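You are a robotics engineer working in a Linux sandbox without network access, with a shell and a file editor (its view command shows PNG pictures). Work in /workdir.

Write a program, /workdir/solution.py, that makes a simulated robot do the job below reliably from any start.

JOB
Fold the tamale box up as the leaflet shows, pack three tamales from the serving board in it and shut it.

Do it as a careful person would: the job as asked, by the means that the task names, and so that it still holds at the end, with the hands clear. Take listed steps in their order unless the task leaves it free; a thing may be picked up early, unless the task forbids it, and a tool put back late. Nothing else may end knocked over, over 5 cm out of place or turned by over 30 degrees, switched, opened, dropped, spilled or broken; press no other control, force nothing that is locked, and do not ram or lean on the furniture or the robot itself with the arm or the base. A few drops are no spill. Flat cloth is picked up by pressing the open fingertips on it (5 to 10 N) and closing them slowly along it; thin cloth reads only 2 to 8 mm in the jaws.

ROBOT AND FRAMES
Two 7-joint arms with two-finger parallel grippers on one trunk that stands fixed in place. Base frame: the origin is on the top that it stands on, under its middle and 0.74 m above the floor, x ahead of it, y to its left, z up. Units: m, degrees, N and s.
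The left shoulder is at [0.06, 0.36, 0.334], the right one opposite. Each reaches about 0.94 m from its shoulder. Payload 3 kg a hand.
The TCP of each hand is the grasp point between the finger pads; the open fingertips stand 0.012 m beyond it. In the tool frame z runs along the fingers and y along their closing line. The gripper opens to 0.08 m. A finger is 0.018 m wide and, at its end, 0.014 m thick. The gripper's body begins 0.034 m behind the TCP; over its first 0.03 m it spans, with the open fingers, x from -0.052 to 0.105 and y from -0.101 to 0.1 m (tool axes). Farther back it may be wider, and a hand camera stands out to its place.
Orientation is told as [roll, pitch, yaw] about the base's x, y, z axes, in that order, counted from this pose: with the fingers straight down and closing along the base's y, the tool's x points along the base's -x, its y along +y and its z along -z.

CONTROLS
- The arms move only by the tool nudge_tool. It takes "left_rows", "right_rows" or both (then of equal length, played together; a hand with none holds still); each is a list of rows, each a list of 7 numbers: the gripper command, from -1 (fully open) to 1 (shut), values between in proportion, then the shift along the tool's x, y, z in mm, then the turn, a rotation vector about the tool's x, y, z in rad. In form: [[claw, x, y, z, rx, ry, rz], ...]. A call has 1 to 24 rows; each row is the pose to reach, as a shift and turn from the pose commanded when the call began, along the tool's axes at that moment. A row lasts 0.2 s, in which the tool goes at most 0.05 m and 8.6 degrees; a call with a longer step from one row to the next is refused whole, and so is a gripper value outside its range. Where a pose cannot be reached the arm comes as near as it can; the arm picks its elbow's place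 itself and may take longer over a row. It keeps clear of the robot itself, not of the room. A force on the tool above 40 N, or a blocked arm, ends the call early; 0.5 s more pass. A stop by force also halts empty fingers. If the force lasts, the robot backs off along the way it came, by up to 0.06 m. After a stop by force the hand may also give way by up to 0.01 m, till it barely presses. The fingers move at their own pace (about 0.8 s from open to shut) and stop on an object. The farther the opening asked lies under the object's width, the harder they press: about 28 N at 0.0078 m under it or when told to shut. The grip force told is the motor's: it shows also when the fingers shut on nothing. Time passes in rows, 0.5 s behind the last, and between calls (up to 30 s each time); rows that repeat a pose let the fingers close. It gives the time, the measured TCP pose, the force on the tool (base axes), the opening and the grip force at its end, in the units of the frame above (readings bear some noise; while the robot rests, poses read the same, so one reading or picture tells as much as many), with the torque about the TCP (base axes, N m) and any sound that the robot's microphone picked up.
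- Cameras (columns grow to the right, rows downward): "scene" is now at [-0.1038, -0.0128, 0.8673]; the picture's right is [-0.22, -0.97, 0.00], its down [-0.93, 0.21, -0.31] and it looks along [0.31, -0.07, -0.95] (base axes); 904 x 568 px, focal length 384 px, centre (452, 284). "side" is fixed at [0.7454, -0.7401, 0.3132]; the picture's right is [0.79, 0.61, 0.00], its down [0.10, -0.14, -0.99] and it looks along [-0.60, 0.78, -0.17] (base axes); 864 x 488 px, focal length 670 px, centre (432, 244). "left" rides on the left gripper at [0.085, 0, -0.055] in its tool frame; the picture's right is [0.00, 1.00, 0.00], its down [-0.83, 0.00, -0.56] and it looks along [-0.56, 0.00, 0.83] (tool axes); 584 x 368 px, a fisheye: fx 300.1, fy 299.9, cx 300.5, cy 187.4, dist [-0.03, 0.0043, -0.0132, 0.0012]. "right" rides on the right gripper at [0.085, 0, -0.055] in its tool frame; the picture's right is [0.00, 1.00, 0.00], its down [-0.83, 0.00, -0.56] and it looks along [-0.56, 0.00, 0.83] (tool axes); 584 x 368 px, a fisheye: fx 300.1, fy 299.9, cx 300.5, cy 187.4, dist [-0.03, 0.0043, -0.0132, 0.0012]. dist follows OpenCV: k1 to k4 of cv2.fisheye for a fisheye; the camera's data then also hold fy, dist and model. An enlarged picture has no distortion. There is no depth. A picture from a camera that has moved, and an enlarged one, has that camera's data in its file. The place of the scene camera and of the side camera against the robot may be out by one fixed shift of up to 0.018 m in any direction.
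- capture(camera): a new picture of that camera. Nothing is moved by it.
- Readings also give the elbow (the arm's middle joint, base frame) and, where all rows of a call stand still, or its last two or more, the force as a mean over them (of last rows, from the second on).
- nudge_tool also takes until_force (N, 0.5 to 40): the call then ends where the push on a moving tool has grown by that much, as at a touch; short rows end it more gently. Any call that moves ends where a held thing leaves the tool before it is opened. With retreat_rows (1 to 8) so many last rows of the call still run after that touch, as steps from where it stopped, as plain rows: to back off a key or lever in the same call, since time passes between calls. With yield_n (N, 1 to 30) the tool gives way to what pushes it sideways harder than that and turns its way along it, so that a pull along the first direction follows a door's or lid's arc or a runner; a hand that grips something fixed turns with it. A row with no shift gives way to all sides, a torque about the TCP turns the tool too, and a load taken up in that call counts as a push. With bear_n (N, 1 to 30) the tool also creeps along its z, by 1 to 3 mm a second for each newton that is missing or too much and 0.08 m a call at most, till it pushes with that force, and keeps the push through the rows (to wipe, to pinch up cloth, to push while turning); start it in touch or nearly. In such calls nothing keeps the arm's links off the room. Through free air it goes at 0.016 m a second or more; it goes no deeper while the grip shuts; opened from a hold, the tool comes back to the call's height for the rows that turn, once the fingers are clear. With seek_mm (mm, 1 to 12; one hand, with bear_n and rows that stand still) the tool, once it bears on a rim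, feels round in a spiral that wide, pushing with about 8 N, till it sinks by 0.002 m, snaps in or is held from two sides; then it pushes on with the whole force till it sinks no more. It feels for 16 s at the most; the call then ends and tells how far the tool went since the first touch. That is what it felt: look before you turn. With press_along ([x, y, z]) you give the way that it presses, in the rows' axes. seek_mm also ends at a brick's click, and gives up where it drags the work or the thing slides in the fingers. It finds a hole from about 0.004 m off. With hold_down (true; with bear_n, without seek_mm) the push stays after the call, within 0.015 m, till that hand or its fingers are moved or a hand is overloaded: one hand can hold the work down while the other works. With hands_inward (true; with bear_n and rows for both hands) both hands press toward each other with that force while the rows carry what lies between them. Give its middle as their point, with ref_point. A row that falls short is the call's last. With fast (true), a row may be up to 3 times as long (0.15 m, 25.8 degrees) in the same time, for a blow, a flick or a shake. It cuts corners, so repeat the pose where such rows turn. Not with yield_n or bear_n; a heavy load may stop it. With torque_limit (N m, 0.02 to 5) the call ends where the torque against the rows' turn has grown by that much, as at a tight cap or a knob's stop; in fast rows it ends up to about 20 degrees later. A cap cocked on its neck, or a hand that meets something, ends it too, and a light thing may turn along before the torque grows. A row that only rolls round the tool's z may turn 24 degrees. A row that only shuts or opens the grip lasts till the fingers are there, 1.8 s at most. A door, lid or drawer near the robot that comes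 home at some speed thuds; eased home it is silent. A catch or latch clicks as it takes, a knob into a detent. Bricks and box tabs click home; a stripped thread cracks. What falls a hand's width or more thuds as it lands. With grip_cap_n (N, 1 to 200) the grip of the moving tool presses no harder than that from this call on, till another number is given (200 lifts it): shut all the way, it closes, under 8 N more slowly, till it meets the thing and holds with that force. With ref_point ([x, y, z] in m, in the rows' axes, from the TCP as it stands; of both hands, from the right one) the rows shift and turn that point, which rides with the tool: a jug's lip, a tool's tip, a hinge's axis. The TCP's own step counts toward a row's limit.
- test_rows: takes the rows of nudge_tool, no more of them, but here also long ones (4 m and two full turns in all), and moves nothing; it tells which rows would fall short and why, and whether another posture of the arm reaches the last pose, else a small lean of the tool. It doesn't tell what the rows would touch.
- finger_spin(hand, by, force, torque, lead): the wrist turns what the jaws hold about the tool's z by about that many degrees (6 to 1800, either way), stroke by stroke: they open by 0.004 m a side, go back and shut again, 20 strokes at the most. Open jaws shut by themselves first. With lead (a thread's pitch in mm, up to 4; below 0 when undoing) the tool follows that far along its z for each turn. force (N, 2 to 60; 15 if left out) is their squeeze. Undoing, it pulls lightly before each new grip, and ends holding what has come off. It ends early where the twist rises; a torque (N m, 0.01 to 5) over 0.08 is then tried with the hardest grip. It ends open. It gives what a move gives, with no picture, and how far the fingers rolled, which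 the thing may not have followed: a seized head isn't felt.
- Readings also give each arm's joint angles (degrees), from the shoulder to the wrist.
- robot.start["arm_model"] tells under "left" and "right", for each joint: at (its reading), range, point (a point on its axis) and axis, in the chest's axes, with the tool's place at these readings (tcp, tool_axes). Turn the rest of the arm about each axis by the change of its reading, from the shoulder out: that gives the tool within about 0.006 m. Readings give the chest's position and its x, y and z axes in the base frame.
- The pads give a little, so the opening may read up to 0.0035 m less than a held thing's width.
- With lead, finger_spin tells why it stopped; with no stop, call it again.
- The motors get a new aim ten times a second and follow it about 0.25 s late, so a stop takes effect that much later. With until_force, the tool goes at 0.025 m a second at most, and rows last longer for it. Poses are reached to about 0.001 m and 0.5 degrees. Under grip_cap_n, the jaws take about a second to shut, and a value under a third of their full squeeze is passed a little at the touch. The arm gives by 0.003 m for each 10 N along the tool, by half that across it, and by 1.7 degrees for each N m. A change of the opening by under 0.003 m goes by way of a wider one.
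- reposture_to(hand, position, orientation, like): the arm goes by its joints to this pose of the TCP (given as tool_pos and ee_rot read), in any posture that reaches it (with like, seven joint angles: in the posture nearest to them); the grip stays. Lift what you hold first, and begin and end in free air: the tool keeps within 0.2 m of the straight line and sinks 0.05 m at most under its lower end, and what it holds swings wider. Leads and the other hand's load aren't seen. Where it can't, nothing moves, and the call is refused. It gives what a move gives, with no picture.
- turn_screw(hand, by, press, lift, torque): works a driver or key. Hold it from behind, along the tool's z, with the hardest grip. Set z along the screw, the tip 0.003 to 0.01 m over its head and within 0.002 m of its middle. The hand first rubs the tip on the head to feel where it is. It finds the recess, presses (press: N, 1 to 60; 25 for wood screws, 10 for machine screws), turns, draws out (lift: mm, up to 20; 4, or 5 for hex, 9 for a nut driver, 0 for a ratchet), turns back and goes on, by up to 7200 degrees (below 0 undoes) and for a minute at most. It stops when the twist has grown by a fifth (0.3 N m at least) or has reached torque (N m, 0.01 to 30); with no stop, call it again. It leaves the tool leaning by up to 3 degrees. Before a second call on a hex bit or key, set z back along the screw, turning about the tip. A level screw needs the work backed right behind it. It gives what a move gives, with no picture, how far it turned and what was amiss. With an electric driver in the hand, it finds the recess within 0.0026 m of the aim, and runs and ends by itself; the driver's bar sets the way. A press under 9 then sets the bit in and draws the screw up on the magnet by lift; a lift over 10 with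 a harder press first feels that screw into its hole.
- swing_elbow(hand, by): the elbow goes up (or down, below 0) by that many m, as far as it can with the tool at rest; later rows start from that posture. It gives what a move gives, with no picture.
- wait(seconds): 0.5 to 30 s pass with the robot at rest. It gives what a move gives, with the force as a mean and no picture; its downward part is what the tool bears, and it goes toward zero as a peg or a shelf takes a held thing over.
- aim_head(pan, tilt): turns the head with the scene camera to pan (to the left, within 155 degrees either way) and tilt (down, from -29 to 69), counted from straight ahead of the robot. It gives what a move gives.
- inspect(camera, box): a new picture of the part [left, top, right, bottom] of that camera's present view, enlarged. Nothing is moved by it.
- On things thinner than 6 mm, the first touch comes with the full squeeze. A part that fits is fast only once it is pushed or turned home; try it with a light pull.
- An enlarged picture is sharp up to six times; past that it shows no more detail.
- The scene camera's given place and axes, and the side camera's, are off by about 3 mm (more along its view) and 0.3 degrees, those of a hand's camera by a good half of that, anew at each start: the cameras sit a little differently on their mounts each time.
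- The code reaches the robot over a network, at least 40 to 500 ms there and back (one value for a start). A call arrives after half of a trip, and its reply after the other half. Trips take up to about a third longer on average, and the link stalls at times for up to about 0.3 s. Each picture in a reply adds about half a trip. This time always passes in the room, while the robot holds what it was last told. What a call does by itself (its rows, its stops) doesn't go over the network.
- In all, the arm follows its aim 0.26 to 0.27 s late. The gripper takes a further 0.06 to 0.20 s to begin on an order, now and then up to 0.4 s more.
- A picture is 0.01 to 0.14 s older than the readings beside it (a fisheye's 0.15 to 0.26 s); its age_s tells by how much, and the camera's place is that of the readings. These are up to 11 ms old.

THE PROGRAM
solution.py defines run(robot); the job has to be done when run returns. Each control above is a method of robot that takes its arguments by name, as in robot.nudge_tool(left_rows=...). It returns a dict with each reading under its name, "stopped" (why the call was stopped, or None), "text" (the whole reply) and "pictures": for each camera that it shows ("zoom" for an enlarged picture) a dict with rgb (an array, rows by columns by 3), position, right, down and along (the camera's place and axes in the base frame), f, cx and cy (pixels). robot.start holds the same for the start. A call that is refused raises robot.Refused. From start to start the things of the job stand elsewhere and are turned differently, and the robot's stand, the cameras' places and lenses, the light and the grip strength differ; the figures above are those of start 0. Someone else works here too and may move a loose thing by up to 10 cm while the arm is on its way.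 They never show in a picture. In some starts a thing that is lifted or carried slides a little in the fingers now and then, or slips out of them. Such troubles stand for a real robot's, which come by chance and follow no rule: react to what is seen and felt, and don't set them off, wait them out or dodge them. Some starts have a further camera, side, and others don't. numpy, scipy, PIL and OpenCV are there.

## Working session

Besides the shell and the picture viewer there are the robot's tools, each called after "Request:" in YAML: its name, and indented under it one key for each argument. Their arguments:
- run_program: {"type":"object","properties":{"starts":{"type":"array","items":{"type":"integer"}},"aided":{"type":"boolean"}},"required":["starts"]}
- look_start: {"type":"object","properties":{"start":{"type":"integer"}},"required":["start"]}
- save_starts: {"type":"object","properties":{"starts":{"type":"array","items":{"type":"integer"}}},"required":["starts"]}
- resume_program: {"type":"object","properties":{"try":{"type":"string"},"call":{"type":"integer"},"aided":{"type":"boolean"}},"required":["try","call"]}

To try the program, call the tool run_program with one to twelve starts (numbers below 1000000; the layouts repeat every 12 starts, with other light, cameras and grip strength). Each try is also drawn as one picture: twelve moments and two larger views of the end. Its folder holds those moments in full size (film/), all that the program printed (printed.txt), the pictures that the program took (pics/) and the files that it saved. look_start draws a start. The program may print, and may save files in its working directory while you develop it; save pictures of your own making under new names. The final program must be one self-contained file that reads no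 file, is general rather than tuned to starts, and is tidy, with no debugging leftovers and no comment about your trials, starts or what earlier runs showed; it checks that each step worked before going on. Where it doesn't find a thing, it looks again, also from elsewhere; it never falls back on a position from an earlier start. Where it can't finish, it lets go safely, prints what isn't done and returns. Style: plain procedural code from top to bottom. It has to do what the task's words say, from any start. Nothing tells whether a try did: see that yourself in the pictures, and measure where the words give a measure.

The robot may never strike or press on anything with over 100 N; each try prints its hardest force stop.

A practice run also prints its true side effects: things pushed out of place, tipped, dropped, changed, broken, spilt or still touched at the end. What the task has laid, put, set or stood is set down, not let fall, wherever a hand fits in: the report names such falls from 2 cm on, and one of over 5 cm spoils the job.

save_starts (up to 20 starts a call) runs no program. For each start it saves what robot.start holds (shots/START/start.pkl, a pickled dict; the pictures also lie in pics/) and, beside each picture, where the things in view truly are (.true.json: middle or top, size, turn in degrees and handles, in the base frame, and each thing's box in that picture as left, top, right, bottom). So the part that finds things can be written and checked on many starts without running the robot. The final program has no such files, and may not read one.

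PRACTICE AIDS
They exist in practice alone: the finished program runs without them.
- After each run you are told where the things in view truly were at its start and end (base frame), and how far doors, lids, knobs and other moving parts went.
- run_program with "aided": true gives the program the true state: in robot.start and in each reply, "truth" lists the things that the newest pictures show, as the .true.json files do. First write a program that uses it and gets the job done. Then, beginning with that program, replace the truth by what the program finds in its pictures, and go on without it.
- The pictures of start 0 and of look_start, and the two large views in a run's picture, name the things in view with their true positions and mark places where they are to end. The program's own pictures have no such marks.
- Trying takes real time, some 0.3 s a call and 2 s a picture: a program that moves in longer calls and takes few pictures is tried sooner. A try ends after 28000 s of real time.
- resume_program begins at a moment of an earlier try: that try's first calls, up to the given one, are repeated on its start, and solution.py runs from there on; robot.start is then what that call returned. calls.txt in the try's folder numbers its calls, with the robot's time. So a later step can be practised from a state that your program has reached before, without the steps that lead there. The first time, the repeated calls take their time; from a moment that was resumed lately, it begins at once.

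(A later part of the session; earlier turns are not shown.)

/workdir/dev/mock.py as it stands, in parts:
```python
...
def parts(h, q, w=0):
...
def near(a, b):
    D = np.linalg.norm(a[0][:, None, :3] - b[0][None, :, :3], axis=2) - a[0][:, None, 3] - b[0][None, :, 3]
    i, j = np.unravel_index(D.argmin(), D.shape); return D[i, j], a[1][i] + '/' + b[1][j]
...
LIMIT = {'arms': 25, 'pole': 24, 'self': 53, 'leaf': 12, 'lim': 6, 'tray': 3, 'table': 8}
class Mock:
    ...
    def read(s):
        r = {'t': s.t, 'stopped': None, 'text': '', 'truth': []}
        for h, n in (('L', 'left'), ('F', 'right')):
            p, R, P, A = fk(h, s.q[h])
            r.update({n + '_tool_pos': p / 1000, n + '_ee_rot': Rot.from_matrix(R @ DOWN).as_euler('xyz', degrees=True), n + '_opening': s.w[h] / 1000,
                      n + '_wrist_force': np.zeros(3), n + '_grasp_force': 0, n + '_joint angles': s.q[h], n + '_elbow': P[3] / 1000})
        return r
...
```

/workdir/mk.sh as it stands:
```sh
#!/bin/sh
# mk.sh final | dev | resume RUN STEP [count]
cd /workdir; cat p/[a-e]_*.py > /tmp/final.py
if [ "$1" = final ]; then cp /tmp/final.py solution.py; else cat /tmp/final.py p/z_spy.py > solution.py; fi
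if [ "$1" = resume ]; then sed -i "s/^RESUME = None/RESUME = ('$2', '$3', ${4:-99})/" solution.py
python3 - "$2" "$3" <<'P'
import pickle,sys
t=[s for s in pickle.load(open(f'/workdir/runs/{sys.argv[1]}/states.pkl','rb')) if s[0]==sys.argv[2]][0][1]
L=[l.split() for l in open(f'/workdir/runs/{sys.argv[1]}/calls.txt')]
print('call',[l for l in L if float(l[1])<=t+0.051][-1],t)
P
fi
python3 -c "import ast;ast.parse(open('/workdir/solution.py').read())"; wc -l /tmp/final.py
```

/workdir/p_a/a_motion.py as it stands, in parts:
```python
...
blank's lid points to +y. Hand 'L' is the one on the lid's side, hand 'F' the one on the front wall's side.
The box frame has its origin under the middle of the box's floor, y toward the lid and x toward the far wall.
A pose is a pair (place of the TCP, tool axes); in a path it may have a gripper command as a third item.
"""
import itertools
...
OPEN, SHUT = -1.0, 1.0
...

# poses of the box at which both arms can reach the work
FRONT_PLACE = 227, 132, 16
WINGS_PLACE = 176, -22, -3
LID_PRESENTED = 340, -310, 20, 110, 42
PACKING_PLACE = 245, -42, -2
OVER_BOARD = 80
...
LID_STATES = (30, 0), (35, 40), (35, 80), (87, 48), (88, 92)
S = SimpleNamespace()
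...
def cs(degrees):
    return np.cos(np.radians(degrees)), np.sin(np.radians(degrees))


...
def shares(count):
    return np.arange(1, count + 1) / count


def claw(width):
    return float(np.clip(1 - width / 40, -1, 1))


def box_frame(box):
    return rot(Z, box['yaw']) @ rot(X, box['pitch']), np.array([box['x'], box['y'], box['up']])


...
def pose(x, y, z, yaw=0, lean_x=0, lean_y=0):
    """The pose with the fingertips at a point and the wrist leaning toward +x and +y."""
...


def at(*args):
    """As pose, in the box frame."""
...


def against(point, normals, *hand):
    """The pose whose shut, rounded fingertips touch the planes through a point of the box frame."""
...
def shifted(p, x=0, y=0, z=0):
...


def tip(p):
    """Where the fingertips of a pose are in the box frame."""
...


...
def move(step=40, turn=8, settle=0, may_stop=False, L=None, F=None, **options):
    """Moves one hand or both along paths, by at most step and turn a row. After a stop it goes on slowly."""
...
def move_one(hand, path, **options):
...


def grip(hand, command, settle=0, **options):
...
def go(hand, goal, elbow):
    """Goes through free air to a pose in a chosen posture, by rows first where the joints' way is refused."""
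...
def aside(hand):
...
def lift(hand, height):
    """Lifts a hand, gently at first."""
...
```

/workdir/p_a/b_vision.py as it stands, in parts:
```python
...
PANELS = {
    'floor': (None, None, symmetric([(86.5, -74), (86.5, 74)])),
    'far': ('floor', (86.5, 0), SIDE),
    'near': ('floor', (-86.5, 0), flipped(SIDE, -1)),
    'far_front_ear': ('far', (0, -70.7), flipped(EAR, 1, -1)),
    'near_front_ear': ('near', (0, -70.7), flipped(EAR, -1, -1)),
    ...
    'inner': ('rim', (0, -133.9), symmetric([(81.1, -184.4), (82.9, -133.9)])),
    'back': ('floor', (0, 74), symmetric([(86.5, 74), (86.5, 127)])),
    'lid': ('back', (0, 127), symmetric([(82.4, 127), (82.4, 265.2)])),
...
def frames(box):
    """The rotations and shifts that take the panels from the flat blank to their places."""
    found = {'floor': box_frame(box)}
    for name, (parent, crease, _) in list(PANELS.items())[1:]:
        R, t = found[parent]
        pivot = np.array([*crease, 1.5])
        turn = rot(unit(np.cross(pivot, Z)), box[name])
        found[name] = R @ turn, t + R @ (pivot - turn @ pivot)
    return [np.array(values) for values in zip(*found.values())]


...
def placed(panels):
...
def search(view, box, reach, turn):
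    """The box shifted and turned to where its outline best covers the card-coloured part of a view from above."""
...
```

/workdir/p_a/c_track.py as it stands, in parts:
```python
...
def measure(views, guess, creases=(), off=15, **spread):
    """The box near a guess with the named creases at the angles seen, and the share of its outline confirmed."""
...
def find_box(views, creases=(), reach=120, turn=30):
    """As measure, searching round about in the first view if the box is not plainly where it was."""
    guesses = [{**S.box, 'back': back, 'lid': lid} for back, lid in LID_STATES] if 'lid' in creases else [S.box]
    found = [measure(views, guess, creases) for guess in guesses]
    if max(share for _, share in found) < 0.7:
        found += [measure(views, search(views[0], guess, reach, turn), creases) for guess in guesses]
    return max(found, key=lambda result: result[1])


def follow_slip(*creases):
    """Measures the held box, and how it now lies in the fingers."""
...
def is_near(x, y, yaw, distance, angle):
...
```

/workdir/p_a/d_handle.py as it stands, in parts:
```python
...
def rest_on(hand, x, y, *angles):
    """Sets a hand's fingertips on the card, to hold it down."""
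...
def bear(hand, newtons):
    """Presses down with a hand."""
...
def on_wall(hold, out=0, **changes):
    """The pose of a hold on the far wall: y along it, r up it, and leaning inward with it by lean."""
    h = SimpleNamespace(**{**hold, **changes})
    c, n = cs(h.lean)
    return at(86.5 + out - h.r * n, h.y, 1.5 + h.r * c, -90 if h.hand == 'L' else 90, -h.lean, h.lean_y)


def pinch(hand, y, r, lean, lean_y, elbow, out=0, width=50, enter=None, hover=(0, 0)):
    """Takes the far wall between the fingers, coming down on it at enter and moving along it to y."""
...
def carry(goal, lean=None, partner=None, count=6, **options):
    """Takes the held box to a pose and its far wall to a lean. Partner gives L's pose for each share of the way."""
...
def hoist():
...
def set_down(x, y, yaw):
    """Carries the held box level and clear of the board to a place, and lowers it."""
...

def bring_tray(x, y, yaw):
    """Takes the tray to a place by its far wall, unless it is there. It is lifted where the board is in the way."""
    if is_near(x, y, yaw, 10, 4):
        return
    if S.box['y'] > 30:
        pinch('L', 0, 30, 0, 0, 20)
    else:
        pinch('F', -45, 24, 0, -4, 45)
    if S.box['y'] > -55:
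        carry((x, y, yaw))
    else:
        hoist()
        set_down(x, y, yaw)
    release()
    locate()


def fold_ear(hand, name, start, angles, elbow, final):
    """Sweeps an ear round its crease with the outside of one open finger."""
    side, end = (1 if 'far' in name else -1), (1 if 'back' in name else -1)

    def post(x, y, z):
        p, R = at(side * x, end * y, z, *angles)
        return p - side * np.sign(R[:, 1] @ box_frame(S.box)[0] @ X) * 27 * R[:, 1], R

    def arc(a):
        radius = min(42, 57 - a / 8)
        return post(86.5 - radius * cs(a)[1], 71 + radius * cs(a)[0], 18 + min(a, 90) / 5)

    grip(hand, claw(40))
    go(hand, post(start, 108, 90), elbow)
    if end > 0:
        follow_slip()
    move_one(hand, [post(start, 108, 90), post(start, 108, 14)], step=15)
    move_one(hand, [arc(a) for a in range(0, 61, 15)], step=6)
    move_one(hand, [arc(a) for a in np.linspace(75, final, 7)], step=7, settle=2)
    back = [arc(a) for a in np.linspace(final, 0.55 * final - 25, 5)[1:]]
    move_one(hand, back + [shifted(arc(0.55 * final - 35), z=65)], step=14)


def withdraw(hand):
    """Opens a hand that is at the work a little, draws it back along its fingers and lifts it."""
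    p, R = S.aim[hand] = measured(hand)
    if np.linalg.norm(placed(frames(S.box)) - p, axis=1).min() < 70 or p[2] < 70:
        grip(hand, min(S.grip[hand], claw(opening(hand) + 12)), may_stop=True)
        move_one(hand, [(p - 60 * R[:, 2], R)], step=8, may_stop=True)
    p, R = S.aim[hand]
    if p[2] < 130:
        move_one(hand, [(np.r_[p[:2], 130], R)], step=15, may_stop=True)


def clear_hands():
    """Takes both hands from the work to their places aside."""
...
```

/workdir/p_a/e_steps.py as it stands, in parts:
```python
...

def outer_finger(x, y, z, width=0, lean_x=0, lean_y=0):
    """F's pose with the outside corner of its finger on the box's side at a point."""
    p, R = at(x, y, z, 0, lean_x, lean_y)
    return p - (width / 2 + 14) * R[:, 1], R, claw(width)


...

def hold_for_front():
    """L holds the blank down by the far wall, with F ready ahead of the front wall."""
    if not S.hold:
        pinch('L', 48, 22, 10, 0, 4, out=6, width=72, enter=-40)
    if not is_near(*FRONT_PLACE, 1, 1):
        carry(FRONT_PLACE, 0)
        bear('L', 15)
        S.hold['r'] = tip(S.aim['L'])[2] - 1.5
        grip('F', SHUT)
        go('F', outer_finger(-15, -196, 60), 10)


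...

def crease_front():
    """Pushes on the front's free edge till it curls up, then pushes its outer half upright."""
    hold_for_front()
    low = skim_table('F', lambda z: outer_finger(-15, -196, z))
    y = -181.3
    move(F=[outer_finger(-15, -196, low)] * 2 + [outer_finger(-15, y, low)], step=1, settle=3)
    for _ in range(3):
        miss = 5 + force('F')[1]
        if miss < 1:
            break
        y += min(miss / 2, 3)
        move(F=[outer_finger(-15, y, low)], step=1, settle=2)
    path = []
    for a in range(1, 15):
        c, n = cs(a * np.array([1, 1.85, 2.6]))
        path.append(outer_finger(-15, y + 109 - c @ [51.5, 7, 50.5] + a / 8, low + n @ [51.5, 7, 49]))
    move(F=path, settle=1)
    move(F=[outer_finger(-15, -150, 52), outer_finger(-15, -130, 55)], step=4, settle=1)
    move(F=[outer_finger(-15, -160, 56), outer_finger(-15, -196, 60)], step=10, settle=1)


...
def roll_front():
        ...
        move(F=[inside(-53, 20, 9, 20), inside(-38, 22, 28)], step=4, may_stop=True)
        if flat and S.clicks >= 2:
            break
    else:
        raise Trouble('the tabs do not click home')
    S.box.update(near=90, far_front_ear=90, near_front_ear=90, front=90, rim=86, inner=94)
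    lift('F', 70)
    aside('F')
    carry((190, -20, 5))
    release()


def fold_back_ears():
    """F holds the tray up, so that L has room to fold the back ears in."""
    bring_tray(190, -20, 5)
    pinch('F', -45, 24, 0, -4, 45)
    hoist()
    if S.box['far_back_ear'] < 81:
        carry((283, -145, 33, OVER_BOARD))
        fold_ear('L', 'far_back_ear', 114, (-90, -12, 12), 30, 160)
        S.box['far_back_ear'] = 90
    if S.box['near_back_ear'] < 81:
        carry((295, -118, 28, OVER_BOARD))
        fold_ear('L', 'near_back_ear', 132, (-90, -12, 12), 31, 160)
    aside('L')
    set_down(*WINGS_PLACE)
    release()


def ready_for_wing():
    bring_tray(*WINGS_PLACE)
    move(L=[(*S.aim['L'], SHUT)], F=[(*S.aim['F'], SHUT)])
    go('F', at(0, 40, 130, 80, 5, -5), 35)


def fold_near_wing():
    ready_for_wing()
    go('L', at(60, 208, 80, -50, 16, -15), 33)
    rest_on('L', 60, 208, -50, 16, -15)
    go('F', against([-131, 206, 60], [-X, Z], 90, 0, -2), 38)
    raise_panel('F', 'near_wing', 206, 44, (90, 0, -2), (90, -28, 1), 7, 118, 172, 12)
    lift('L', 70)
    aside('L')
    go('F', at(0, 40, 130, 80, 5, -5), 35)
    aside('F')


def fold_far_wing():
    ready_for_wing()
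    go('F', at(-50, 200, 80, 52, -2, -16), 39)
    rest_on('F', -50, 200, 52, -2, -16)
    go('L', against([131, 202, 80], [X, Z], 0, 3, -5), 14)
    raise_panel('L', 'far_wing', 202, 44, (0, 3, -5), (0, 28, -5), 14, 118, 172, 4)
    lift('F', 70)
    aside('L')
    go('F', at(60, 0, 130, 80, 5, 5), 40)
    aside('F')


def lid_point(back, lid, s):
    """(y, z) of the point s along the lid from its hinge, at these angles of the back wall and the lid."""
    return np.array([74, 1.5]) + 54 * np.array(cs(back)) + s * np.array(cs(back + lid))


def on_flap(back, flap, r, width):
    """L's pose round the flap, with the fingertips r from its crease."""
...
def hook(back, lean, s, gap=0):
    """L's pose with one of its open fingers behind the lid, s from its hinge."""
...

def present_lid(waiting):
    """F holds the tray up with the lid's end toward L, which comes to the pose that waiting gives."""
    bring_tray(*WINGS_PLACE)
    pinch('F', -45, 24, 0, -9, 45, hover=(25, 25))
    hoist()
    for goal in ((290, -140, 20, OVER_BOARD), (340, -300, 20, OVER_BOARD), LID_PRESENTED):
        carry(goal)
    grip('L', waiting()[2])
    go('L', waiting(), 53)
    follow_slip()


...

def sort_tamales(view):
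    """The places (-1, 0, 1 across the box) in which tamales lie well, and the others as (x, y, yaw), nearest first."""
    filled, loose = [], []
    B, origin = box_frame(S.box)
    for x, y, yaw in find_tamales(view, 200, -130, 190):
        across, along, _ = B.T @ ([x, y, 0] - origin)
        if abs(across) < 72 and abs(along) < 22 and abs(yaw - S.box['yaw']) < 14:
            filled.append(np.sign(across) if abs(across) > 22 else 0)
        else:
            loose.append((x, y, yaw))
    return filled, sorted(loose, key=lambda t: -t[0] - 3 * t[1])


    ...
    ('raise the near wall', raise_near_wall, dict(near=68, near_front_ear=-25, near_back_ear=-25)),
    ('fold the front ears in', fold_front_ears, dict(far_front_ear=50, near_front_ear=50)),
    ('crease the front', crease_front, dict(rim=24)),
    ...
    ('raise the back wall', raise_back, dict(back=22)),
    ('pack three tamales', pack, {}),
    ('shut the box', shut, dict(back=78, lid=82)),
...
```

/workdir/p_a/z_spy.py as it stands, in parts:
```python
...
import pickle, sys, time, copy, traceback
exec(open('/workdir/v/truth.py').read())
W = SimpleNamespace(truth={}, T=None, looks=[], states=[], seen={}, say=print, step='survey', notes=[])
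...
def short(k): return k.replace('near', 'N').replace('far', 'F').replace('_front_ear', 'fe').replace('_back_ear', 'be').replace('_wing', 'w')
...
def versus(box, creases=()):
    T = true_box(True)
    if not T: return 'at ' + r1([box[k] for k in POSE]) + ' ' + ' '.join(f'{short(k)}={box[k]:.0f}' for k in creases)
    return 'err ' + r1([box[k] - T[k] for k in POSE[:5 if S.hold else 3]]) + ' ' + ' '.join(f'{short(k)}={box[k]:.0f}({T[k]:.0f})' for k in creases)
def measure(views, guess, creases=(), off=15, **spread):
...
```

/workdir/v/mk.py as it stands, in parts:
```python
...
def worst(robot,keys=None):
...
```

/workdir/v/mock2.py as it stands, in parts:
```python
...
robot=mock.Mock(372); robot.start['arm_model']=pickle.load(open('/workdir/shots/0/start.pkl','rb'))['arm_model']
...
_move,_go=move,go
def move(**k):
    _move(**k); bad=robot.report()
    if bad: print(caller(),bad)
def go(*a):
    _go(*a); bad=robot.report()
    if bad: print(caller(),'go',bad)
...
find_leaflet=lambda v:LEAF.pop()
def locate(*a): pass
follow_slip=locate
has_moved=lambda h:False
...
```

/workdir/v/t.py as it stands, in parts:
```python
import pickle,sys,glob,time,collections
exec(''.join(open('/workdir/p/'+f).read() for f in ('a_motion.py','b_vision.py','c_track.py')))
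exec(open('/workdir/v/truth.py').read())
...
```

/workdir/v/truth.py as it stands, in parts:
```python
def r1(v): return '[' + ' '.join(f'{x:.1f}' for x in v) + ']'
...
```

```bash
cd /workdir && python3 - <<'P'
def sub(f,a,b,n=1):
    s=open(f).read(); assert s.count(a)==n,(f,a,s.count(a)); open(f,'w').write(s.replace(a,b))
def between(f,a,b,new):
    s=open(f).read(); i=s.index(a); j=s.index(b,i); open(f,'w').write(s[:i]+new+s[j:])
A,B,C,D,E=('p/'+n for n in('a_motion.py','b_vision.py','c_track.py','d_handle.py','e_steps.py'))
sub(A,"FRONT_PLACE = 227","EARS_PLACE = 175, 80, 1\nFRONT_PLACE = 227")
sub(A,"""The box frame has its origin under the middle of the box's floor, y toward the lid and x toward the far wall.
""","""The box frame has its origin under the middle of the box's floor, y toward the lid and x toward the far wall.
With the back wall raised the box can also rest on its lid: the floor is then tipped up out of that frame.
""")
sub(B,"'floor': (None, None,","'floor': (None, (0, 74),")
sub(B,"'back': ('floor', (0, 74),","'back': (None, (0, 74),")
sub(B,"""    found = {'floor': box_frame(box)}
    for name, (parent, crease, _) in list(PANELS.items())[1:]:
        R, t = found[parent]
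""","""    found = {}
    for name, (parent, crease, _) in PANELS.items():
        R, t = found[parent] if parent else box_frame(box)
""")
sub(C,"""    guesses = [{**S.box, 'back': back, 'lid': lid} for back, lid in LID_STATES] if 'lid' in creases else [S.box]
    found = [measure(views, guess, creases) for guess in guesses]
    if max(share for _, share in found) < 0.7:
        found += [measure(views, search(views[0], guess, reach, turn), creases) for guess in guesses]
""","""    def near(guess):
        return measure(views, guess, creases, **(dict(floor=6) if guess['floor'] else {}))

    guesses, bend = [S.box], S.box['back'] - S.box['floor']
    if 'lid' in creases:
        guesses = [{**S.box, 'back': back, 'lid': lid} for back, lid in LID_STATES]
    elif 15 < bend < 60:
        guesses = [{**S.box, 'floor': 0, 'back': bend}, {**S.box, 'floor': -bend, 'back': 0}]
    found = [near(guess) for guess in guesses]
    if max(share for _, share in found) < 0.7:
        found += [near(search(views[0], guess, reach, turn)) for guess in guesses]
""")
sub(D,"""    return at(86.5 + out - h.r * n, h.y, 1.5 + h.r * c, -90 if h.hand == 'L' else 90, -h.lean, h.lean_y)
""","""    p, R = pose(86.5 + out - h.r * n, h.y, 1.5 + h.r * c, -90 if h.hand == 'L' else 90, -h.lean, h.lean_y)
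    B, origin = (values[0] for values in frames(S.box))
    return B @ p + origin, B @ R
""")
between(D,"def bring_tray","def fold_ear",'''def rock(angle):
    """Tips the held tray about the crease of its back wall, till its floor slopes by an angle."""
    path = []
    for change in [(angle + S.box['floor']) / 6] * 6:
        S.box.update(floor=S.box['floor'] - change, back=S.box['back'] - change)
        path.append(on_wall(S.hold))
    S.box['floor'] = -angle
    move_one(S.hold['hand'], path, step=10, turn=4, settle=2)


def bring_tray(x, y, yaw, on_lid=False):
    """Takes the tray to a place by its far wall, unless it is there. It is lifted where the board is in the way."""
    if not S.hold:
        if is_near(x, y, yaw, 10, 4) and on_lid == bool(S.box['floor']):
            return
        if S.box['y'] > 30:
            pinch('L', 0, 30, 0, 0, 20)
        else:
            pinch('F', -45, 24, 0, -4, 45)
        if S.box['floor']:
            rock(0)
        if S.box['y'] < -55:
            hoist()
    if S.box['up']:
        set_down(x, y, yaw)
    else:
        carry((x, y, yaw))
    if on_lid:
        rock(S.box['back'])
    release()
    locate()


''')
between(D,"def fold_ear","def withdraw",'''def fold_back_ear(hand, wall, gap, angles, elbow):
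    """Sweeps a back ear round its crease with the shut fingers, till it lies against its wall."""
    side = 1 if wall == 'far' else -1

    def post(a, height=16, gap=0):
        c, n = cs(S.box[wall] - max(0, a - 90) / 6)
        up, inward = np.array([side * c, 0, n]), np.array([-side * n, 0, c])
        c, n = cs(a)
        along, face = c * Y + n * inward, n * Y - c * inward
        return against([side * 86.5, 71, 1.5] + height * up + 40 * along + (1.5 + gap) * face, [face], *angles)

    grip(hand, SHUT)
    go(hand, post(0, 95, gap), elbow)
    move_one(hand, [post(0, 26, gap)], step=15)
    move_one(hand, [post(a, np.interp(a, [0, 60], [26, 16])) for a in range(0, 181, 15)], step=6, settle=2)
    move_one(hand, [post(a) for a in (155, 130, 105, 80)] + [post(70, 40), post(70, 95)], step=14)


def fold_front_ear(side, start, angles, elbow):
    """Sweeps a front ear round its crease with the outside of one of F's open fingers."""
    def post(x, y, z):
        p, R = at(side * x, -y, z, *angles)
        return p + side * 27 * R[:, 1], R

    def arc(a):
        radius = min(42, 57 - a / 8)
        return post(86.5 - radius * cs(a)[1], 71 + radius * cs(a)[0], 18 + min(a, 90) / 5)

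    grip('F', claw(40))
    go('F', post(start, 108, 90), elbow)
    move(F=[post(start, 108, 90), post(start, 108, 14)], step=15)
    move(F=[arc(a) for a in range(0, 61, 15)], step=6)
    move(F=[arc(a) for a in np.linspace(75, 112, 7)], step=7, settle=2)
    move(F=[arc(a) for a in (93, 74, 55, 37)] + [shifted(arc(27), z=65)], step=14)


''')
sub(E,"def outer_finger",'''def ready_for_back_ear():
    if not is_near(*EARS_PLACE, 12, 6):
        pinch('L', -40, 22, 10, 0, 4, out=6, width=72)
        carry(np.add(EARS_PLACE, [12, 0, 0]), 0)
        release()
        S.box['far'] = 64
        locate('far')


def fold_far_back_ear():
    ready_for_back_ear()
    grip('F', OPEN)
    go('F', at(0, -90, 90, 35), 33)
    rest_on('F', 0, -90, 35)
    bear('F', 15)
    fold_back_ear('L', 'far', 10, (6, 28, -1), 29)
    aside('L')
    lift('F', 90)
    aside('F')


def fold_near_back_ear():
    ready_for_back_ear()
    grip('L', claw(70))
    go('L', at(110, 192, 80, 0, 29), 29)
    rest_on('L', 100, 192, 0, 29)
    bear('L', 15)
    go('F', at(-20, -40, 140, 80, 5, -5), 40)
    fold_back_ear('F', 'near', 26, (87, 8, -6), 53)
    go('F', at(-20, -40, 140, 80, 5, -5), 40)
    aside('F')
    lift('L', 70)
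    aside('L')


def outer_finger''')
between(E,"def hold_for_front","def crease_front",'''def take_far_wall():
    if not S.hold:
        pinch('L', 48, 22, np.interp(S.box['x'], [180, 210], [2, 10]), 0, 4, out=6, width=72, enter=-40)


def hold_for_front():
    """L holds the blank down by the far wall, with F ready ahead of the front wall."""
    take_far_wall()
    if not is_near(*FRONT_PLACE, 1, 1):
        carry(FRONT_PLACE, 0)
        bear('L', 15)
        S.hold['r'] = tip(S.aim['L'])[2] - 1.5
        grip('F', SHUT)
        go('F', outer_finger(-15, -196, 60), 10)


def fold_front_ears():
    take_far_wall()
    if S.box['far_front_ear'] < 50:
        carry((200, 88, -3), 0)
        fold_front_ear(1, 114, (93, -13, -12), 20)
    if S.box['near_front_ear'] < 50:
        carry((228, 150, 16), 8)
        fold_front_ear(-1, 132, (93, -8, -12), 8)
        go('F', at(-20, -150, 100, 45, -5, -5), 10)
    hold_for_front()


''')
sub(E,"""    carry((190, -20, 5))
    release()
""","""    carry(WINGS_PLACE)
    release()
""")
s=open(E).read()
i=s.index("def fold_back_ears"); j=s.index("def ready_for_wing"); k=s.index("def lid_point"); l=s.index("def present_lid"); m=s.index("def sort_tamales")
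wings=s[j:k].replace("bring_tray(*WINGS_PLACE)","bring_tray(*WINGS_PLACE, on_lid=True)").replace("at(0, 40, 130,","at(0, 40, 170,").replace("at(60, 0, 130,","at(60, 0, 170,")
new='''def hold_tray_up():
    """F holds the tray up with the lid's end toward L."""
    bring_tray(*WINGS_PLACE)
    pinch('F', -45, 24, 0, -9, 45, hover=(25, 25))
    hoist()
    for goal in ((290, -140, 20, OVER_BOARD), (340, -300, 20, OVER_BOARD)):
        carry(goal)


def raise_back():
    start = max(S.box['back'] - S.box['floor'], 0)
    hold_tray_up()
    carry((340, -310, 20, 110, 42 - start))
    grip('L', claw(76))
    go('L', hook(start, 85 - start, 215, 28), 53)
    follow_slip()
    move(L=[hook(start, 85 - start, 144, 26)], step=12, settle=1)
    carry(LID_PLACE, count=14,
          partner=lambda t: hook(start - 4 + (97 - start) * t, 85 - start - (48 - start) * t, 143 - 9 * t))
    move(L=[hook(93 - 58 * t, 37 + 15 * t, 134 + 8 * t) for t in shares(7)], step=14, turn=4)
    move(L=[hook(35, 54, 150, 25), on_flap(35, 0, 80, 60)], step=20, settle=1)


def fold_flap():
    """L pinches the flap and bends it over, while F tips the tray to give it room."""
    if not S.hold:
        hold_tray_up()
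        carry(LID_PLACE)
        grip('L', claw(60))
        go('L', on_flap(S.box['back'], S.box['flap'], 80, 60), 53)
        follow_slip('back')
    back, start = S.box['back'], max(S.box['flap'], 0)
    move(L=[on_flap(back, start, 80, 60), on_flap(back, start, 20, 60)], step=10, settle=1)
    move(L=[on_flap(back, start, 20, width) for width in (45, 30, 15, 5)], settle=3)
    carry((340, -295, 20, 100, 20), partner=lambda t: on_flap(back * (1 - t), start + (60 - start) * t, 20, 5), count=8)
    carry((340, -285, 20, 85, -5), partner=lambda t: on_flap(0, 60 + 60 * t, 20, 5), count=8)
    carry(LID_PLACE, partner=lambda t: on_flap(back * t, 120 - 60 * t, 20, 5), count=8)
    move(L=[on_flap(back, 60, 20, 40), on_flap(back, 60, 65, 60)], step=15)
    aside('L')


'''
open(E,'w').write(s[:i]+s[k:l]+new+wings+s[m:])
sub(A,"LID_PRESENTED = 340, -310, 20, 110, 42\n","")
sub(A,"WINGS_PLACE = 176","LID_PLACE = 350, -270, 20, 80\nWINGS_PLACE = 176")
between(E,"    ('fold the front ears in'","    ('pack three",'''    ('fold the far back ear in', fold_far_back_ear, dict(far=45, far_back_ear=81)),
    ('fold the near back ear in', fold_near_back_ear, dict(near=60, near_back_ear=81)),
    ('fold the front ears in', fold_front_ears, dict(far_front_ear=50, near_front_ear=50)),
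    ('crease the front', crease_front, dict(rim=24)),
    ('raise the front', raise_front, dict(front=25)),
    ('roll the front over', roll_front, dict(front=80)),
    ('raise the back wall', raise_back, dict(back=22)),
    ('fold the flap', fold_flap, dict(back=15, flap=48)),
    ('fold the near wing', fold_near_wing, dict(near_wing=85)),
    ('fold the far wing', fold_far_wing, dict(far_wing=85)),
''')
# mock: card clearance, typical angles
s=open('v/mock2.py').read()
s=s.replace("def locate(*a): pass\n","""TYP=dict(far=64,near=80,back=35,flap=57,near_front_ear=-18,near_back_ear=-18)
def locate(*a):
    for k in a:
        if k in TYP and not (S.box[k]>55 and 'ear' in k) and not (k=='back' and S.box['lid']>80): S.box[k]=TYP[k]
_release=release
def release():
    lean=S.hold['lean']; _release()
    if S.box['front']<80: S.box['x']-=12
_note=robot.note
def note(hands):
    _note(hands)
    if not hasattr(S,'box'): return
    marks=placed(frames(S.box)); marks=marks[marks[:,2]>8]
    if len(marks) and MODE[0]:
        for h in hands:
            b=mock.parts(h,robot.q[h],robot.w[h])['hand']; b=b if MODE[0]=='go' else b[:20]
            D=np.linalg.norm(b[:,None,:3]-marks[None],axis=2)-b[:,None,3]; d=D.min()
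            if d<robot.worst.get(h+'card',(99,))[0]: robot.worst[h+'card']=(d,MODE[0]+str(D.min(1).argmin()))
robot.note=note; MODE=[None]; mock.LIMIT['card']=6
""").replace("    _move(**k);","    MODE[0]=None if sys._getframe(1).f_code.co_name in('carry','rock') or sys._getframe(2).f_code.co_name in('carry','rock') else 'move'; _move(**k);").replace("    _go(*a);","    MODE[0]='go'; _go(*a);")
open('v/mock2.py','w').write(s)
P
./mk.sh dev; export OMP_NUM_THREADS=1; python3 v/mock2.py | awk '/== raise the near/,/== shut/'
```

```text
1620 /tmp/final.py
== raise the near wall 175
   wander [53. 41. 18.]
rest_on:864 Lself=43(strip/l2)
rest_on:865 Lcard=2(move8)
bear:53 Lcard=-1(move8)
raise_panel:922 arms=24(hand/hand)
raise_panel:925 arms=-2(hand/hand)
raise_panel:932 arms=3(hand/hand) Flim=5(j7)
raise_near_wall:1176 Lcard=5(move8)
raise_near_wall:1177 Lself=48(strip/l2)
== fold the far back ear in 247
   wander [-10. -14. -51.]
== fold the near back ear in 311
   wander [46. 17. 10.]
fold_back_ear:1059 Fcard=3(move0)
fold_back_ear:1060 Fcard=3(move0)
   wander [46. 17. 10.]
== fold the front ears in 360
   wander [-36. -15. -70.]
   wander [ 41.   6. -12.]
fold_front_ear:1075 Fcard=5(move4)
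fold_front_ear:1075 Fpole=22(hand/)
== crease the front 426
== raise the front 453
raise_front:1284 arms=20(hand/hand)
raise_front:1285 arms=18(hand/hand)
== roll the front over 470
roll_front:1298 Flim=1(j7)
roll_front:1298 Flim=2(j7)
roll_front:1298 Flim=-3(j7) Fcard=1(move1)
roll_front:1298 Flim=-1(j7) Fcard=-4(move0)
roll_front:1298 Fcard=-5(move0)
roll_front:1298 Fcard=-7(move0)
roll_front:1298 Fcard=-7(move0)
roll_front:1304 Fcard=-7(move0)
roll_front:1306 Fcard=-5(move1)
roll_front:1309 Fcard=-5(move1)
roll_front:1312 Fcard=-11(move9)
roll_front:1313 Fcard=-9(move9)
   wander [ -4.  -2. -60.]
release:1008 arms=23(l7/hand)
   wander [ -6. -11. -39.]
== raise the back wall 525
   wander [49. -0. 15.]
pinch:957 Fself=46(strip/l2)
   wander [68.  4. -9.]
raise_back:1360 arms=23(hand/wrist)
raise_back:1363 Lself=34(strip/l2) Llim=5(j4)
== fold the flap 575
fold_flap:1375 Lself=34(strip/l2) Llim=5(j4)
== fold the near wing 599
set_down:999 Fself=50(strip/l2)
rock:1019 arms=2(hand/l7)
release:1006 arms=-6(hand/l7)
release:1008 arms=-15(hand/l7)
release:1009 go arms=-21(hand/l7)
fold_near_wing:1394 go arms=16(wrist/hand)
raise_panel:925 arms=18(hand/hand)
raise_panel:928 arms=17(hand/hand)
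raise_panel:932 arms=20(hand/hand)
== fold the far wing 699
bear:53 Fcard=4(move5)
raise_panel:925 arms=12(hand/l7) Lcard=4(move0)
raise_panel:928 arms=10(hand/hand) Lcard=2(move0)
raise_panel:932 arms=14(hand/l7) Lcard=5(move0)
fold_far_wing:1408 Fcard=2(move17)
== pack three tamales 774
pinch:955 go arms=-4(hand/l7)
pinch:957 arms=-6(hand/l7)
pinch:959 arms=-4(hand/l7)
pinch:960 arms=-4(hand/l7)
rock:1019 arms=2(hand/l7)
   wander [ 42. -11.  -3.]
lay_tamale:1108 Lcard=1(move7)
lay_tamale:1112 Lcard=1(move7)
   wander [ -5. -14. -38.]
   wander [ 70. -16.  23.]
lay_tamale:1108 Lcard=1(move1)
lay_tamale:1112 Lcard=1(move1)
spread_tamales:1432 Lcard=2(move0)
spread_tamales:1433 Lcard=2(move0)
spread_tamales:1434 Lcard=2(move0)
   wander [  6. -31. 123.]
lay_tamale:1108 Lcard=2(move0)
lay_tamale:1112 Lcard=2(move0)
   wander [50.  3. 21.]
== shut the box 903
```

```bash
cd /workdir && cat > v/ed.py <<'P'
def sub(f,a,b,n=1):
    s=open(f).read(); assert s.count(a)==n,(f,a,s.count(a)); open(f,'w').write(s.replace(a,b))
def between(f,a,b,new):
    s=open(f).read(); i=s.index(a); j=s.index(b,i); open(f,'w').write(s[:i]+new+s[j:])
A,B,C,D,E=('/workdir/p/'+n for n in('a_motion.py','b_vision.py','c_track.py','d_handle.py','e_steps.py'))
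P
python3 - <<'P'
exec(open('v/ed.py').read())
sub(A,"WINGS_PLACE = 176, -22, -3","WINGS_PLACE = 176, -30, -3")
sub(A,"LID_PLACE = 350, -270","LID_PLACE = 350, -285")
sub(E,"60, 208, ","60, 216, ",2); sub(E,"-131, 206,","-131, 214,"); sub(E,"'near_wing', 206","'near_wing', 214")
sub(E,"-50, 200, ","-50, 208, ",2); sub(E,"131, 202,","131, 210,"); sub(E,"'far_wing', 202","'far_wing', 210")
sub(E,"(87, 8, -6), 53","(87, 1, -6), 50")
sub(E,"on_flap(35, 0, 80, 60)","on_flap(35, 0, 54, 60)")
sub(E,"on_flap(S.box['back'], S.box['flap'], 80, 60)","on_flap(S.box['back'], S.box['flap'], 65, 60)")
sub(E,"[on_flap(back, start, 80, 60), on_flap","[on_flap(back, start, 54, 60), on_flap")
sub(D,"""            return
        if S.box['y'] > 30:
            pinch('L', 0, 30, 0, 0, 20)
""","""            return
        if S.box['floor']:
            go('L', pose(*FARTHER_ASIDE), 30)
        if S.box['y'] > 30:
            pinch('L', 0, 30, 0, S.box['floor'], 20)
""")
sub(D,"""    if on_lid:
        rock""","""    if on_lid:
        go('L', pose(*FARTHER_ASIDE), 30)
        rock""")
sub(A,"\n\n# poses of the box","\nFARTHER_ASIDE = 420, 290, 330, -40, 10\n\n# poses of the box")
P
./mk.sh dev; export OMP_NUM_THREADS=1; python3 v/mock2.py | awk '/== fold the near back/,/== fold the front/;/== raise the back/,/== shut/' | grep -v lay_tam
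```

```text
1624 /tmp/final.py
== fold the near back ear in 311
   wander [46. 17. 10.]
   wander [46. 17. 10.]
== fold the front ears in 359
== raise the back wall 525
   wander [48. -1. 13.]
pinch:958 Fself=41(strip/l2)
hoist:993 Fself=49(strip/l2)
hold_tray_up:1353 Fself=51(strip/l2)
   wander [68.  4. -9.]
raise_back:1364 arms=20(hand/wrist)
== fold the flap 574
== fold the near wing 598
set_down:1000 Fself=45(strip/l2)
set_down:1001 Fself=49(strip/l2)
   wander [ 33. -19. -15.]
fold_near_wing:1398 go arms=18(wrist/hand)
raise_panel:926 arms=18(hand/hand)
raise_panel:929 arms=17(hand/hand)
raise_panel:933 arms=20(hand/hand)
== fold the far wing 702
bear:53 Fcard=4(move5)
raise_panel:926 arms=12(hand/l7)
raise_panel:929 arms=10(hand/hand)
raise_panel:933 arms=14(hand/l7)
== pack three tamales 777
   wander [ 83. -27.  -5.]
take_tamale:1449 go Lleaf=-3(hand)
   wander [ -5. -14. -38.]
   wander [ 70. -16.  23.]
spread_tamales:1436 Lcard=2(move0)
spread_tamales:1437 Lcard=2(move0)
spread_tamales:1438 Lcard=2(move0)
   wander [  6. -31. 123.]
   wander [50.  3. 21.]
== shut the box 910
```

```bash
cd /workdir && python3 - <<'P'
exec(open('v/ed.py').read())
sub(A,"LID_PLACE = 350","LIFTING_PLACE = 190, -20, 2\nLID_PLACE = 350")
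sub(E,"    carry(WINGS_PLACE)\n","    carry(LIFTING_PLACE)\n")
sub(E,"    bring_tray(*WINGS_PLACE)\n    pinch","    bring_tray(*LIFTING_PLACE)\n    pinch")
sub(D,"""    release()
    locate()
""","""    release()
    clear_hands()
    locate()
""")
s=open('v/truth.py').read()
# truth in the tipped frame
s+='''
_truth_of=truth_of
def truth_of(truth,m,prev=None,exact=True):
    if prev: prev={**prev,'floor':0}
    return _truth_of(truth,m,prev,exact)
'''
open('v/truth.py','w').write(s)
sub('p/z_spy.py',"""    return 'err ' + r1(""","""    if box['floor']:
        R, t = frames(box); c = R[0] @ [0, 0, 1.5] + t[0]
        return f"tipped={-box['floor']:.0f}({T['tilt']}) back={box['back']:.0f} err " + r1([c[0] - T['x'], c[1] - T['y'], box['yaw'] - T['yaw'], c[2] - 1.5 - T['up']]) + ' ' + ' '.join(f'{short(k)}={box[k]:.0f}({T[k]:.0f})' for k in creases)
    return 'err ' + r1(""")
P
./mk.sh dev; export OMP_NUM_THREADS=1; python3 v/mock2.py | awk '/== raise the back/,/== shut/' | grep -v -E "lay_tam|wander|spread|raise_panel"
```

```text
1626 /tmp/final.py
== raise the back wall 523
raise_back:1366 arms=19(hand/wrist)
== fold the flap 573
== fold the near wing 596
set_down:1001 Fself=45(strip/l2)
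set_down:1002 Fself=49(strip/l2)
fold_near_wing:1400 go arms=18(wrist/hand)
== fold the far wing 705
bear:53 Fcard=4(move5)
== pack three tamales 780
== shut the box 917
```

Request:
run_program:
  starts: [106,122]
  aided: true

```text
start 106: the program ran to its end; ended at 1391 s after 668 calls; force stops 2, the hardest at 43 N; side effects: none; picture: runs/094_start106/film.png
truly, at the start (base frame, m): tamale box middle [0.199, 0.117, 0.002], turned 9.0 degrees; tamale middle [0.072, -0.195, 0.022], turned 5.0 degrees; tamale box inside top [0.198, 0.118, 0.003], turned 9.0 degrees; tamale middle [0.154, -0.195, 0.022], turned 0.0 degrees; tamale middle [0.236, -0.195, 0.022], turned -5.0 degrees; tamale box right front ear middle [0.326, 0.035, 0.002], turned to -0.0 degrees (shut 90.0, open 0.0); tamale box right side middle [0.311, 0.134, 0.002], turned to -0.0 degrees (shut 90.0, open 0.0); tamale box right back ear middle [0.295, 0.233, 0.002], turned to 0.0 degrees (shut 90.0, open 0.0)
truly, at the end (base frame, m): tamale box middle [0.176, -0.031, 0.002], turned -3.0 degrees; tamale middle [0.074, -0.199, 0.022], turned 2.0 degrees; tamale box inside top [0.176, -0.03, 0.003], turned -3.0 degrees; tamale middle [0.156, -0.203, 0.022], turned -3.0 degrees; tamale middle [0.237, -0.206, 0.022], turned -7.0 degrees; tamale box right front ear middle [0.229, -0.105, 0.028], turned to 89.6 degrees (shut 90.0, open 0.0); tamale box wall top middle [0.172, -0.102, 0.055], turned to 82.6 degrees (shut 90.0, open 0.0); tamale box right lid wing middle [0.287, 0.159, 0.026], turned to 0.4 degrees (shut 90.0, open 0.0); tamale box lid flap middle [0.189, 0.234, 0.069], turned to 47.8 degrees (shut 90.0, open 0.0); serving board middle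 [0.156, -0.203, 0.006], turned 87.0 degrees; tamale box front wall middle [0.172, -0.106, 0.028], turned to 89.5 degrees (shut 90.0, open 0.0); tamale box right side middle [0.262, -0.036, 0.028], turned to 89.4 degrees (shut 90.0, open 0.0); tamale box inner wall middle [0.172, -0.098, 0.029], turned to 96.6 degrees (shut 90.0, open 0.0); tamale box lid middle [0.185, 0.161, 0.025], turned to 19.9 degrees (shut 90.0, open 0.0); tamale box left front ear middle [0.114, -0.099, 0.029], turned to 89.6 degrees (shut 90.0, open 0.0); tamale box right back ear middle [0.237, 0.036, 0.028], turned to 91.1 degrees (shut 90.0, open 0.0)
truly, parts that move: tamale box right front ear turns from 90 (shut) to 0 (open) degrees: -0 at the start, -0 to 123 on the way, 89.6 at the end; tamale box right side turns from 90 (shut) to 0 (open) degrees: -0 at the start, -0 to 107.9 on the way, 89.4 at the end; tamale box right back ear turns from 90 (shut) to 0 (open) degrees: 0 at the start, 0 to 172 on the way, 91.1 at the end; tamale box right lid wing turns from 90 (shut) to 0 (open) degrees: 0 at the start, -0.1 to 0.8 on the way, 0.4 at the end; tamale box inner wall turns from 90 (shut) to 0 (open) degrees: -0 at the start, -7 to 107.6 on the way, 96.6 at the end; tamale box wall top turns from 90 (shut) to 0 (open) degrees: -0 at the start, -0 to 97.9 on the way, 82.6 at the end; tamale box front wall turns from 90 (shut) to 0 (open) degrees: -0 at the start, -0.5 to 90.8 on the way, 89.5 at the end; tamale box left front ear turns from 90 (shut) to 0 (open) degrees: -0 at the start, -36.8 to 118.8 on the way, 89.6 at the end
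[288] Trying to fold the near back ear in: the card is not bent far enough.
[456] Trying to raise the front: the card is not bent far enough.
[631] Trying to raise the back wall: the card is not bent far enough.
[740] Trying to raise the back wall: the card is not bent far enough.
[837] Trying to raise the back wall: the card is not bent far enough.
[947] Trying to fold the flap: a pose is out of reach.
[949] While letting go: a pose is out of reach.
[951] While letting go: a pose is out of reach.
[953] While letting go: a pose is out of reach.
[987] Trying to fold the flap: the card is not bent far enough.
[1099] Trying to fold the flap: the card is not bent far enough.
[1167] Trying to fold the flap: the box slipped out of the fingers.
[1250] Trying to fold the flap: the card is not bent far enough.
[1361] Trying to fold the flap: the card is not bent far enough.
[1391] Stopped: six attempts failed. Not done: fold the flap, fold the near wing, fold the far wing, pack three tamales, shut the box.

start 122: the program ran to its end; ended at 1146 s after 554 calls; force stops 1, the hardest at 45 N; side effects: none; picture: runs/094_start122/film.png
truly, at the start (base frame, m): tamale box middle [0.138, -0.144, 0.002], turned 171.0 degrees; tamale middle [0.178, 0.195, 0.022], turned -175.0 degrees; tamale box inside top [0.137, -0.145, 0.003], turned 171.0 degrees; tamale middle [0.014, 0.195, 0.022], turned 175.0 degrees; tamale middle [0.096, 0.195, 0.022], turned -180.0 degrees; box leaflet middle [0.411, -0.19, 0.133], turned -90.0 degrees; tamale box left front ear middle [0.265, -0.063, 0.002], turned to -0.0 degrees (shut 90.0, open 0.0); tamale box left side middle [0.249, -0.161, 0.002], turned to -0.0 degrees (shut 90.0, open 0.0); tamale box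 inner wall middle [0.163, 0.014, 0.002], turned to -0.0 degrees (shut 90.0, open 0.0); tamale box wall top middle [0.158, -0.015, 0.002], turned to -0.0 degrees (shut 90.0, open 0.0); tamale box front wall middle [0.153, -0.044, 0.002], turned to -0.0 degrees (shut 90.0, open 0.0); door lever middle [0.722, 0.612, 0.281], turned to -0.0 degrees (shut 0.0, open 40.0); tamale box left back ear middle [0.234, -0.26, 0.002], turned to 0.0 degrees (shut 90.0, open 0.0)
truly, at the end (base frame, m): tamale box middle [0.178, 0.03, 0.002], turned -177.0 degrees; tamale middle [0.179, 0.202, 0.022], turned -173.0 degrees; tamale box inside top [0.178, 0.028, 0.003], turned -177.0 degrees; tamale middle [0.015, 0.197, 0.022], turned 177.0 degrees; tamale middle [0.097, 0.199, 0.022], turned -178.0 degrees; box leaflet middle [0.457, -0.19, 0.133], turned -91.0 degrees; tamale box left front ear middle [0.231, 0.104, 0.029], turned to 89.6 degrees (shut 90.0, open 0.0); tamale box wall top middle [0.174, 0.101, 0.055], turned to 83.0 degrees (shut 90.0, open 0.0); tamale box front wall middle [0.174, 0.104, 0.028], turned to 89.5 degrees (shut 90.0, open 0.0); tamale box left lid wing middle [0.291, -0.162, 0.016], turned to 0.3 degrees (shut 90.0, open 0.0); tamale box left side middle [0.265, 0.035, 0.028], turned to 89.1 degrees (shut 90.0, open 0.0); tamale box inner wall middle [0.174, 0.097, 0.029], turned to 96.2 degrees (shut 90.0, open 0.0); tamale box lid flap middle [0.192, -0.238, 0.05], turned to 61.2 degrees (shut 90.0, open 0.0); tamale box lid middle [0.188, -0.165, 0.015], turned to 11.5 degrees (shut 90.0, open 0.0); tamale box right front ear middle [0.116, 0.098, 0.029], turned to 89.6 degrees (shut 90.0, open 0.0); tamale box left back ear middle [0.239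, -0.037, 0.029], turned to 90.5 degrees (shut 90.0, open 0.0)
truly, parts that move: tamale box left front ear turns from 90 (shut) to 0 (open) degrees: -0 at the start, -0 to 123.3 on the way, 89.6 at the end; tamale box left side turns from 90 (shut) to 0 (open) degrees: -0 at the start, -0 to 115.4 on the way, 89.1 at the end; tamale box inner wall turns from 90 (shut) to 0 (open) degrees: -0 at the start, -6.5 to 107.8 on the way, 96.2 at the end; tamale box wall top turns from 90 (shut) to 0 (open) degrees: -0 at the start, -0 to 97.7 on the way, 83 at the end; tamale box front wall turns from 90 (shut) to 0 (open) degrees: -0 at the start, -1 to 91.2 on the way, 89.5 at the end; door lever turns from 0 (shut) to 40 (open) degrees: -0 at the start, -0 to -0 on the way, -0 at the end; tamale box left back ear turns from 90 (shut) to 0 (open) degrees: 0 at the start, 0 to 172 on the way, 90.5 at the end; tamale box left lid wing turns from 90 (shut) to 0 (open) degrees: 0 at the start, -0.1 to 0.7 on the way, 0.3 at the end
[407] Trying to crease the front: the card is not bent far enough.
[612] Trying to fold the flap: a pose is out of reach.
[615] While letting go: a pose is out of reach.
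[616] While letting go: a pose is out of reach.
[618] While letting go: a pose is out of reach.
[661] Trying to fold the flap: the card is not bent far enough.
[774] Trying to fold the flap: the card is not bent far enough.
[896] Trying to fold the flap: the card is not bent far enough.
[1008] Trying to fold the flap: the card is not bent far enough.
[1118] Trying to fold the flap: the card is not bent far enough.
[1146] Stopped: six attempts failed. Not done: fold the flap, fold the near wing, fold the far wing, pack three tamales, shut the box.
```

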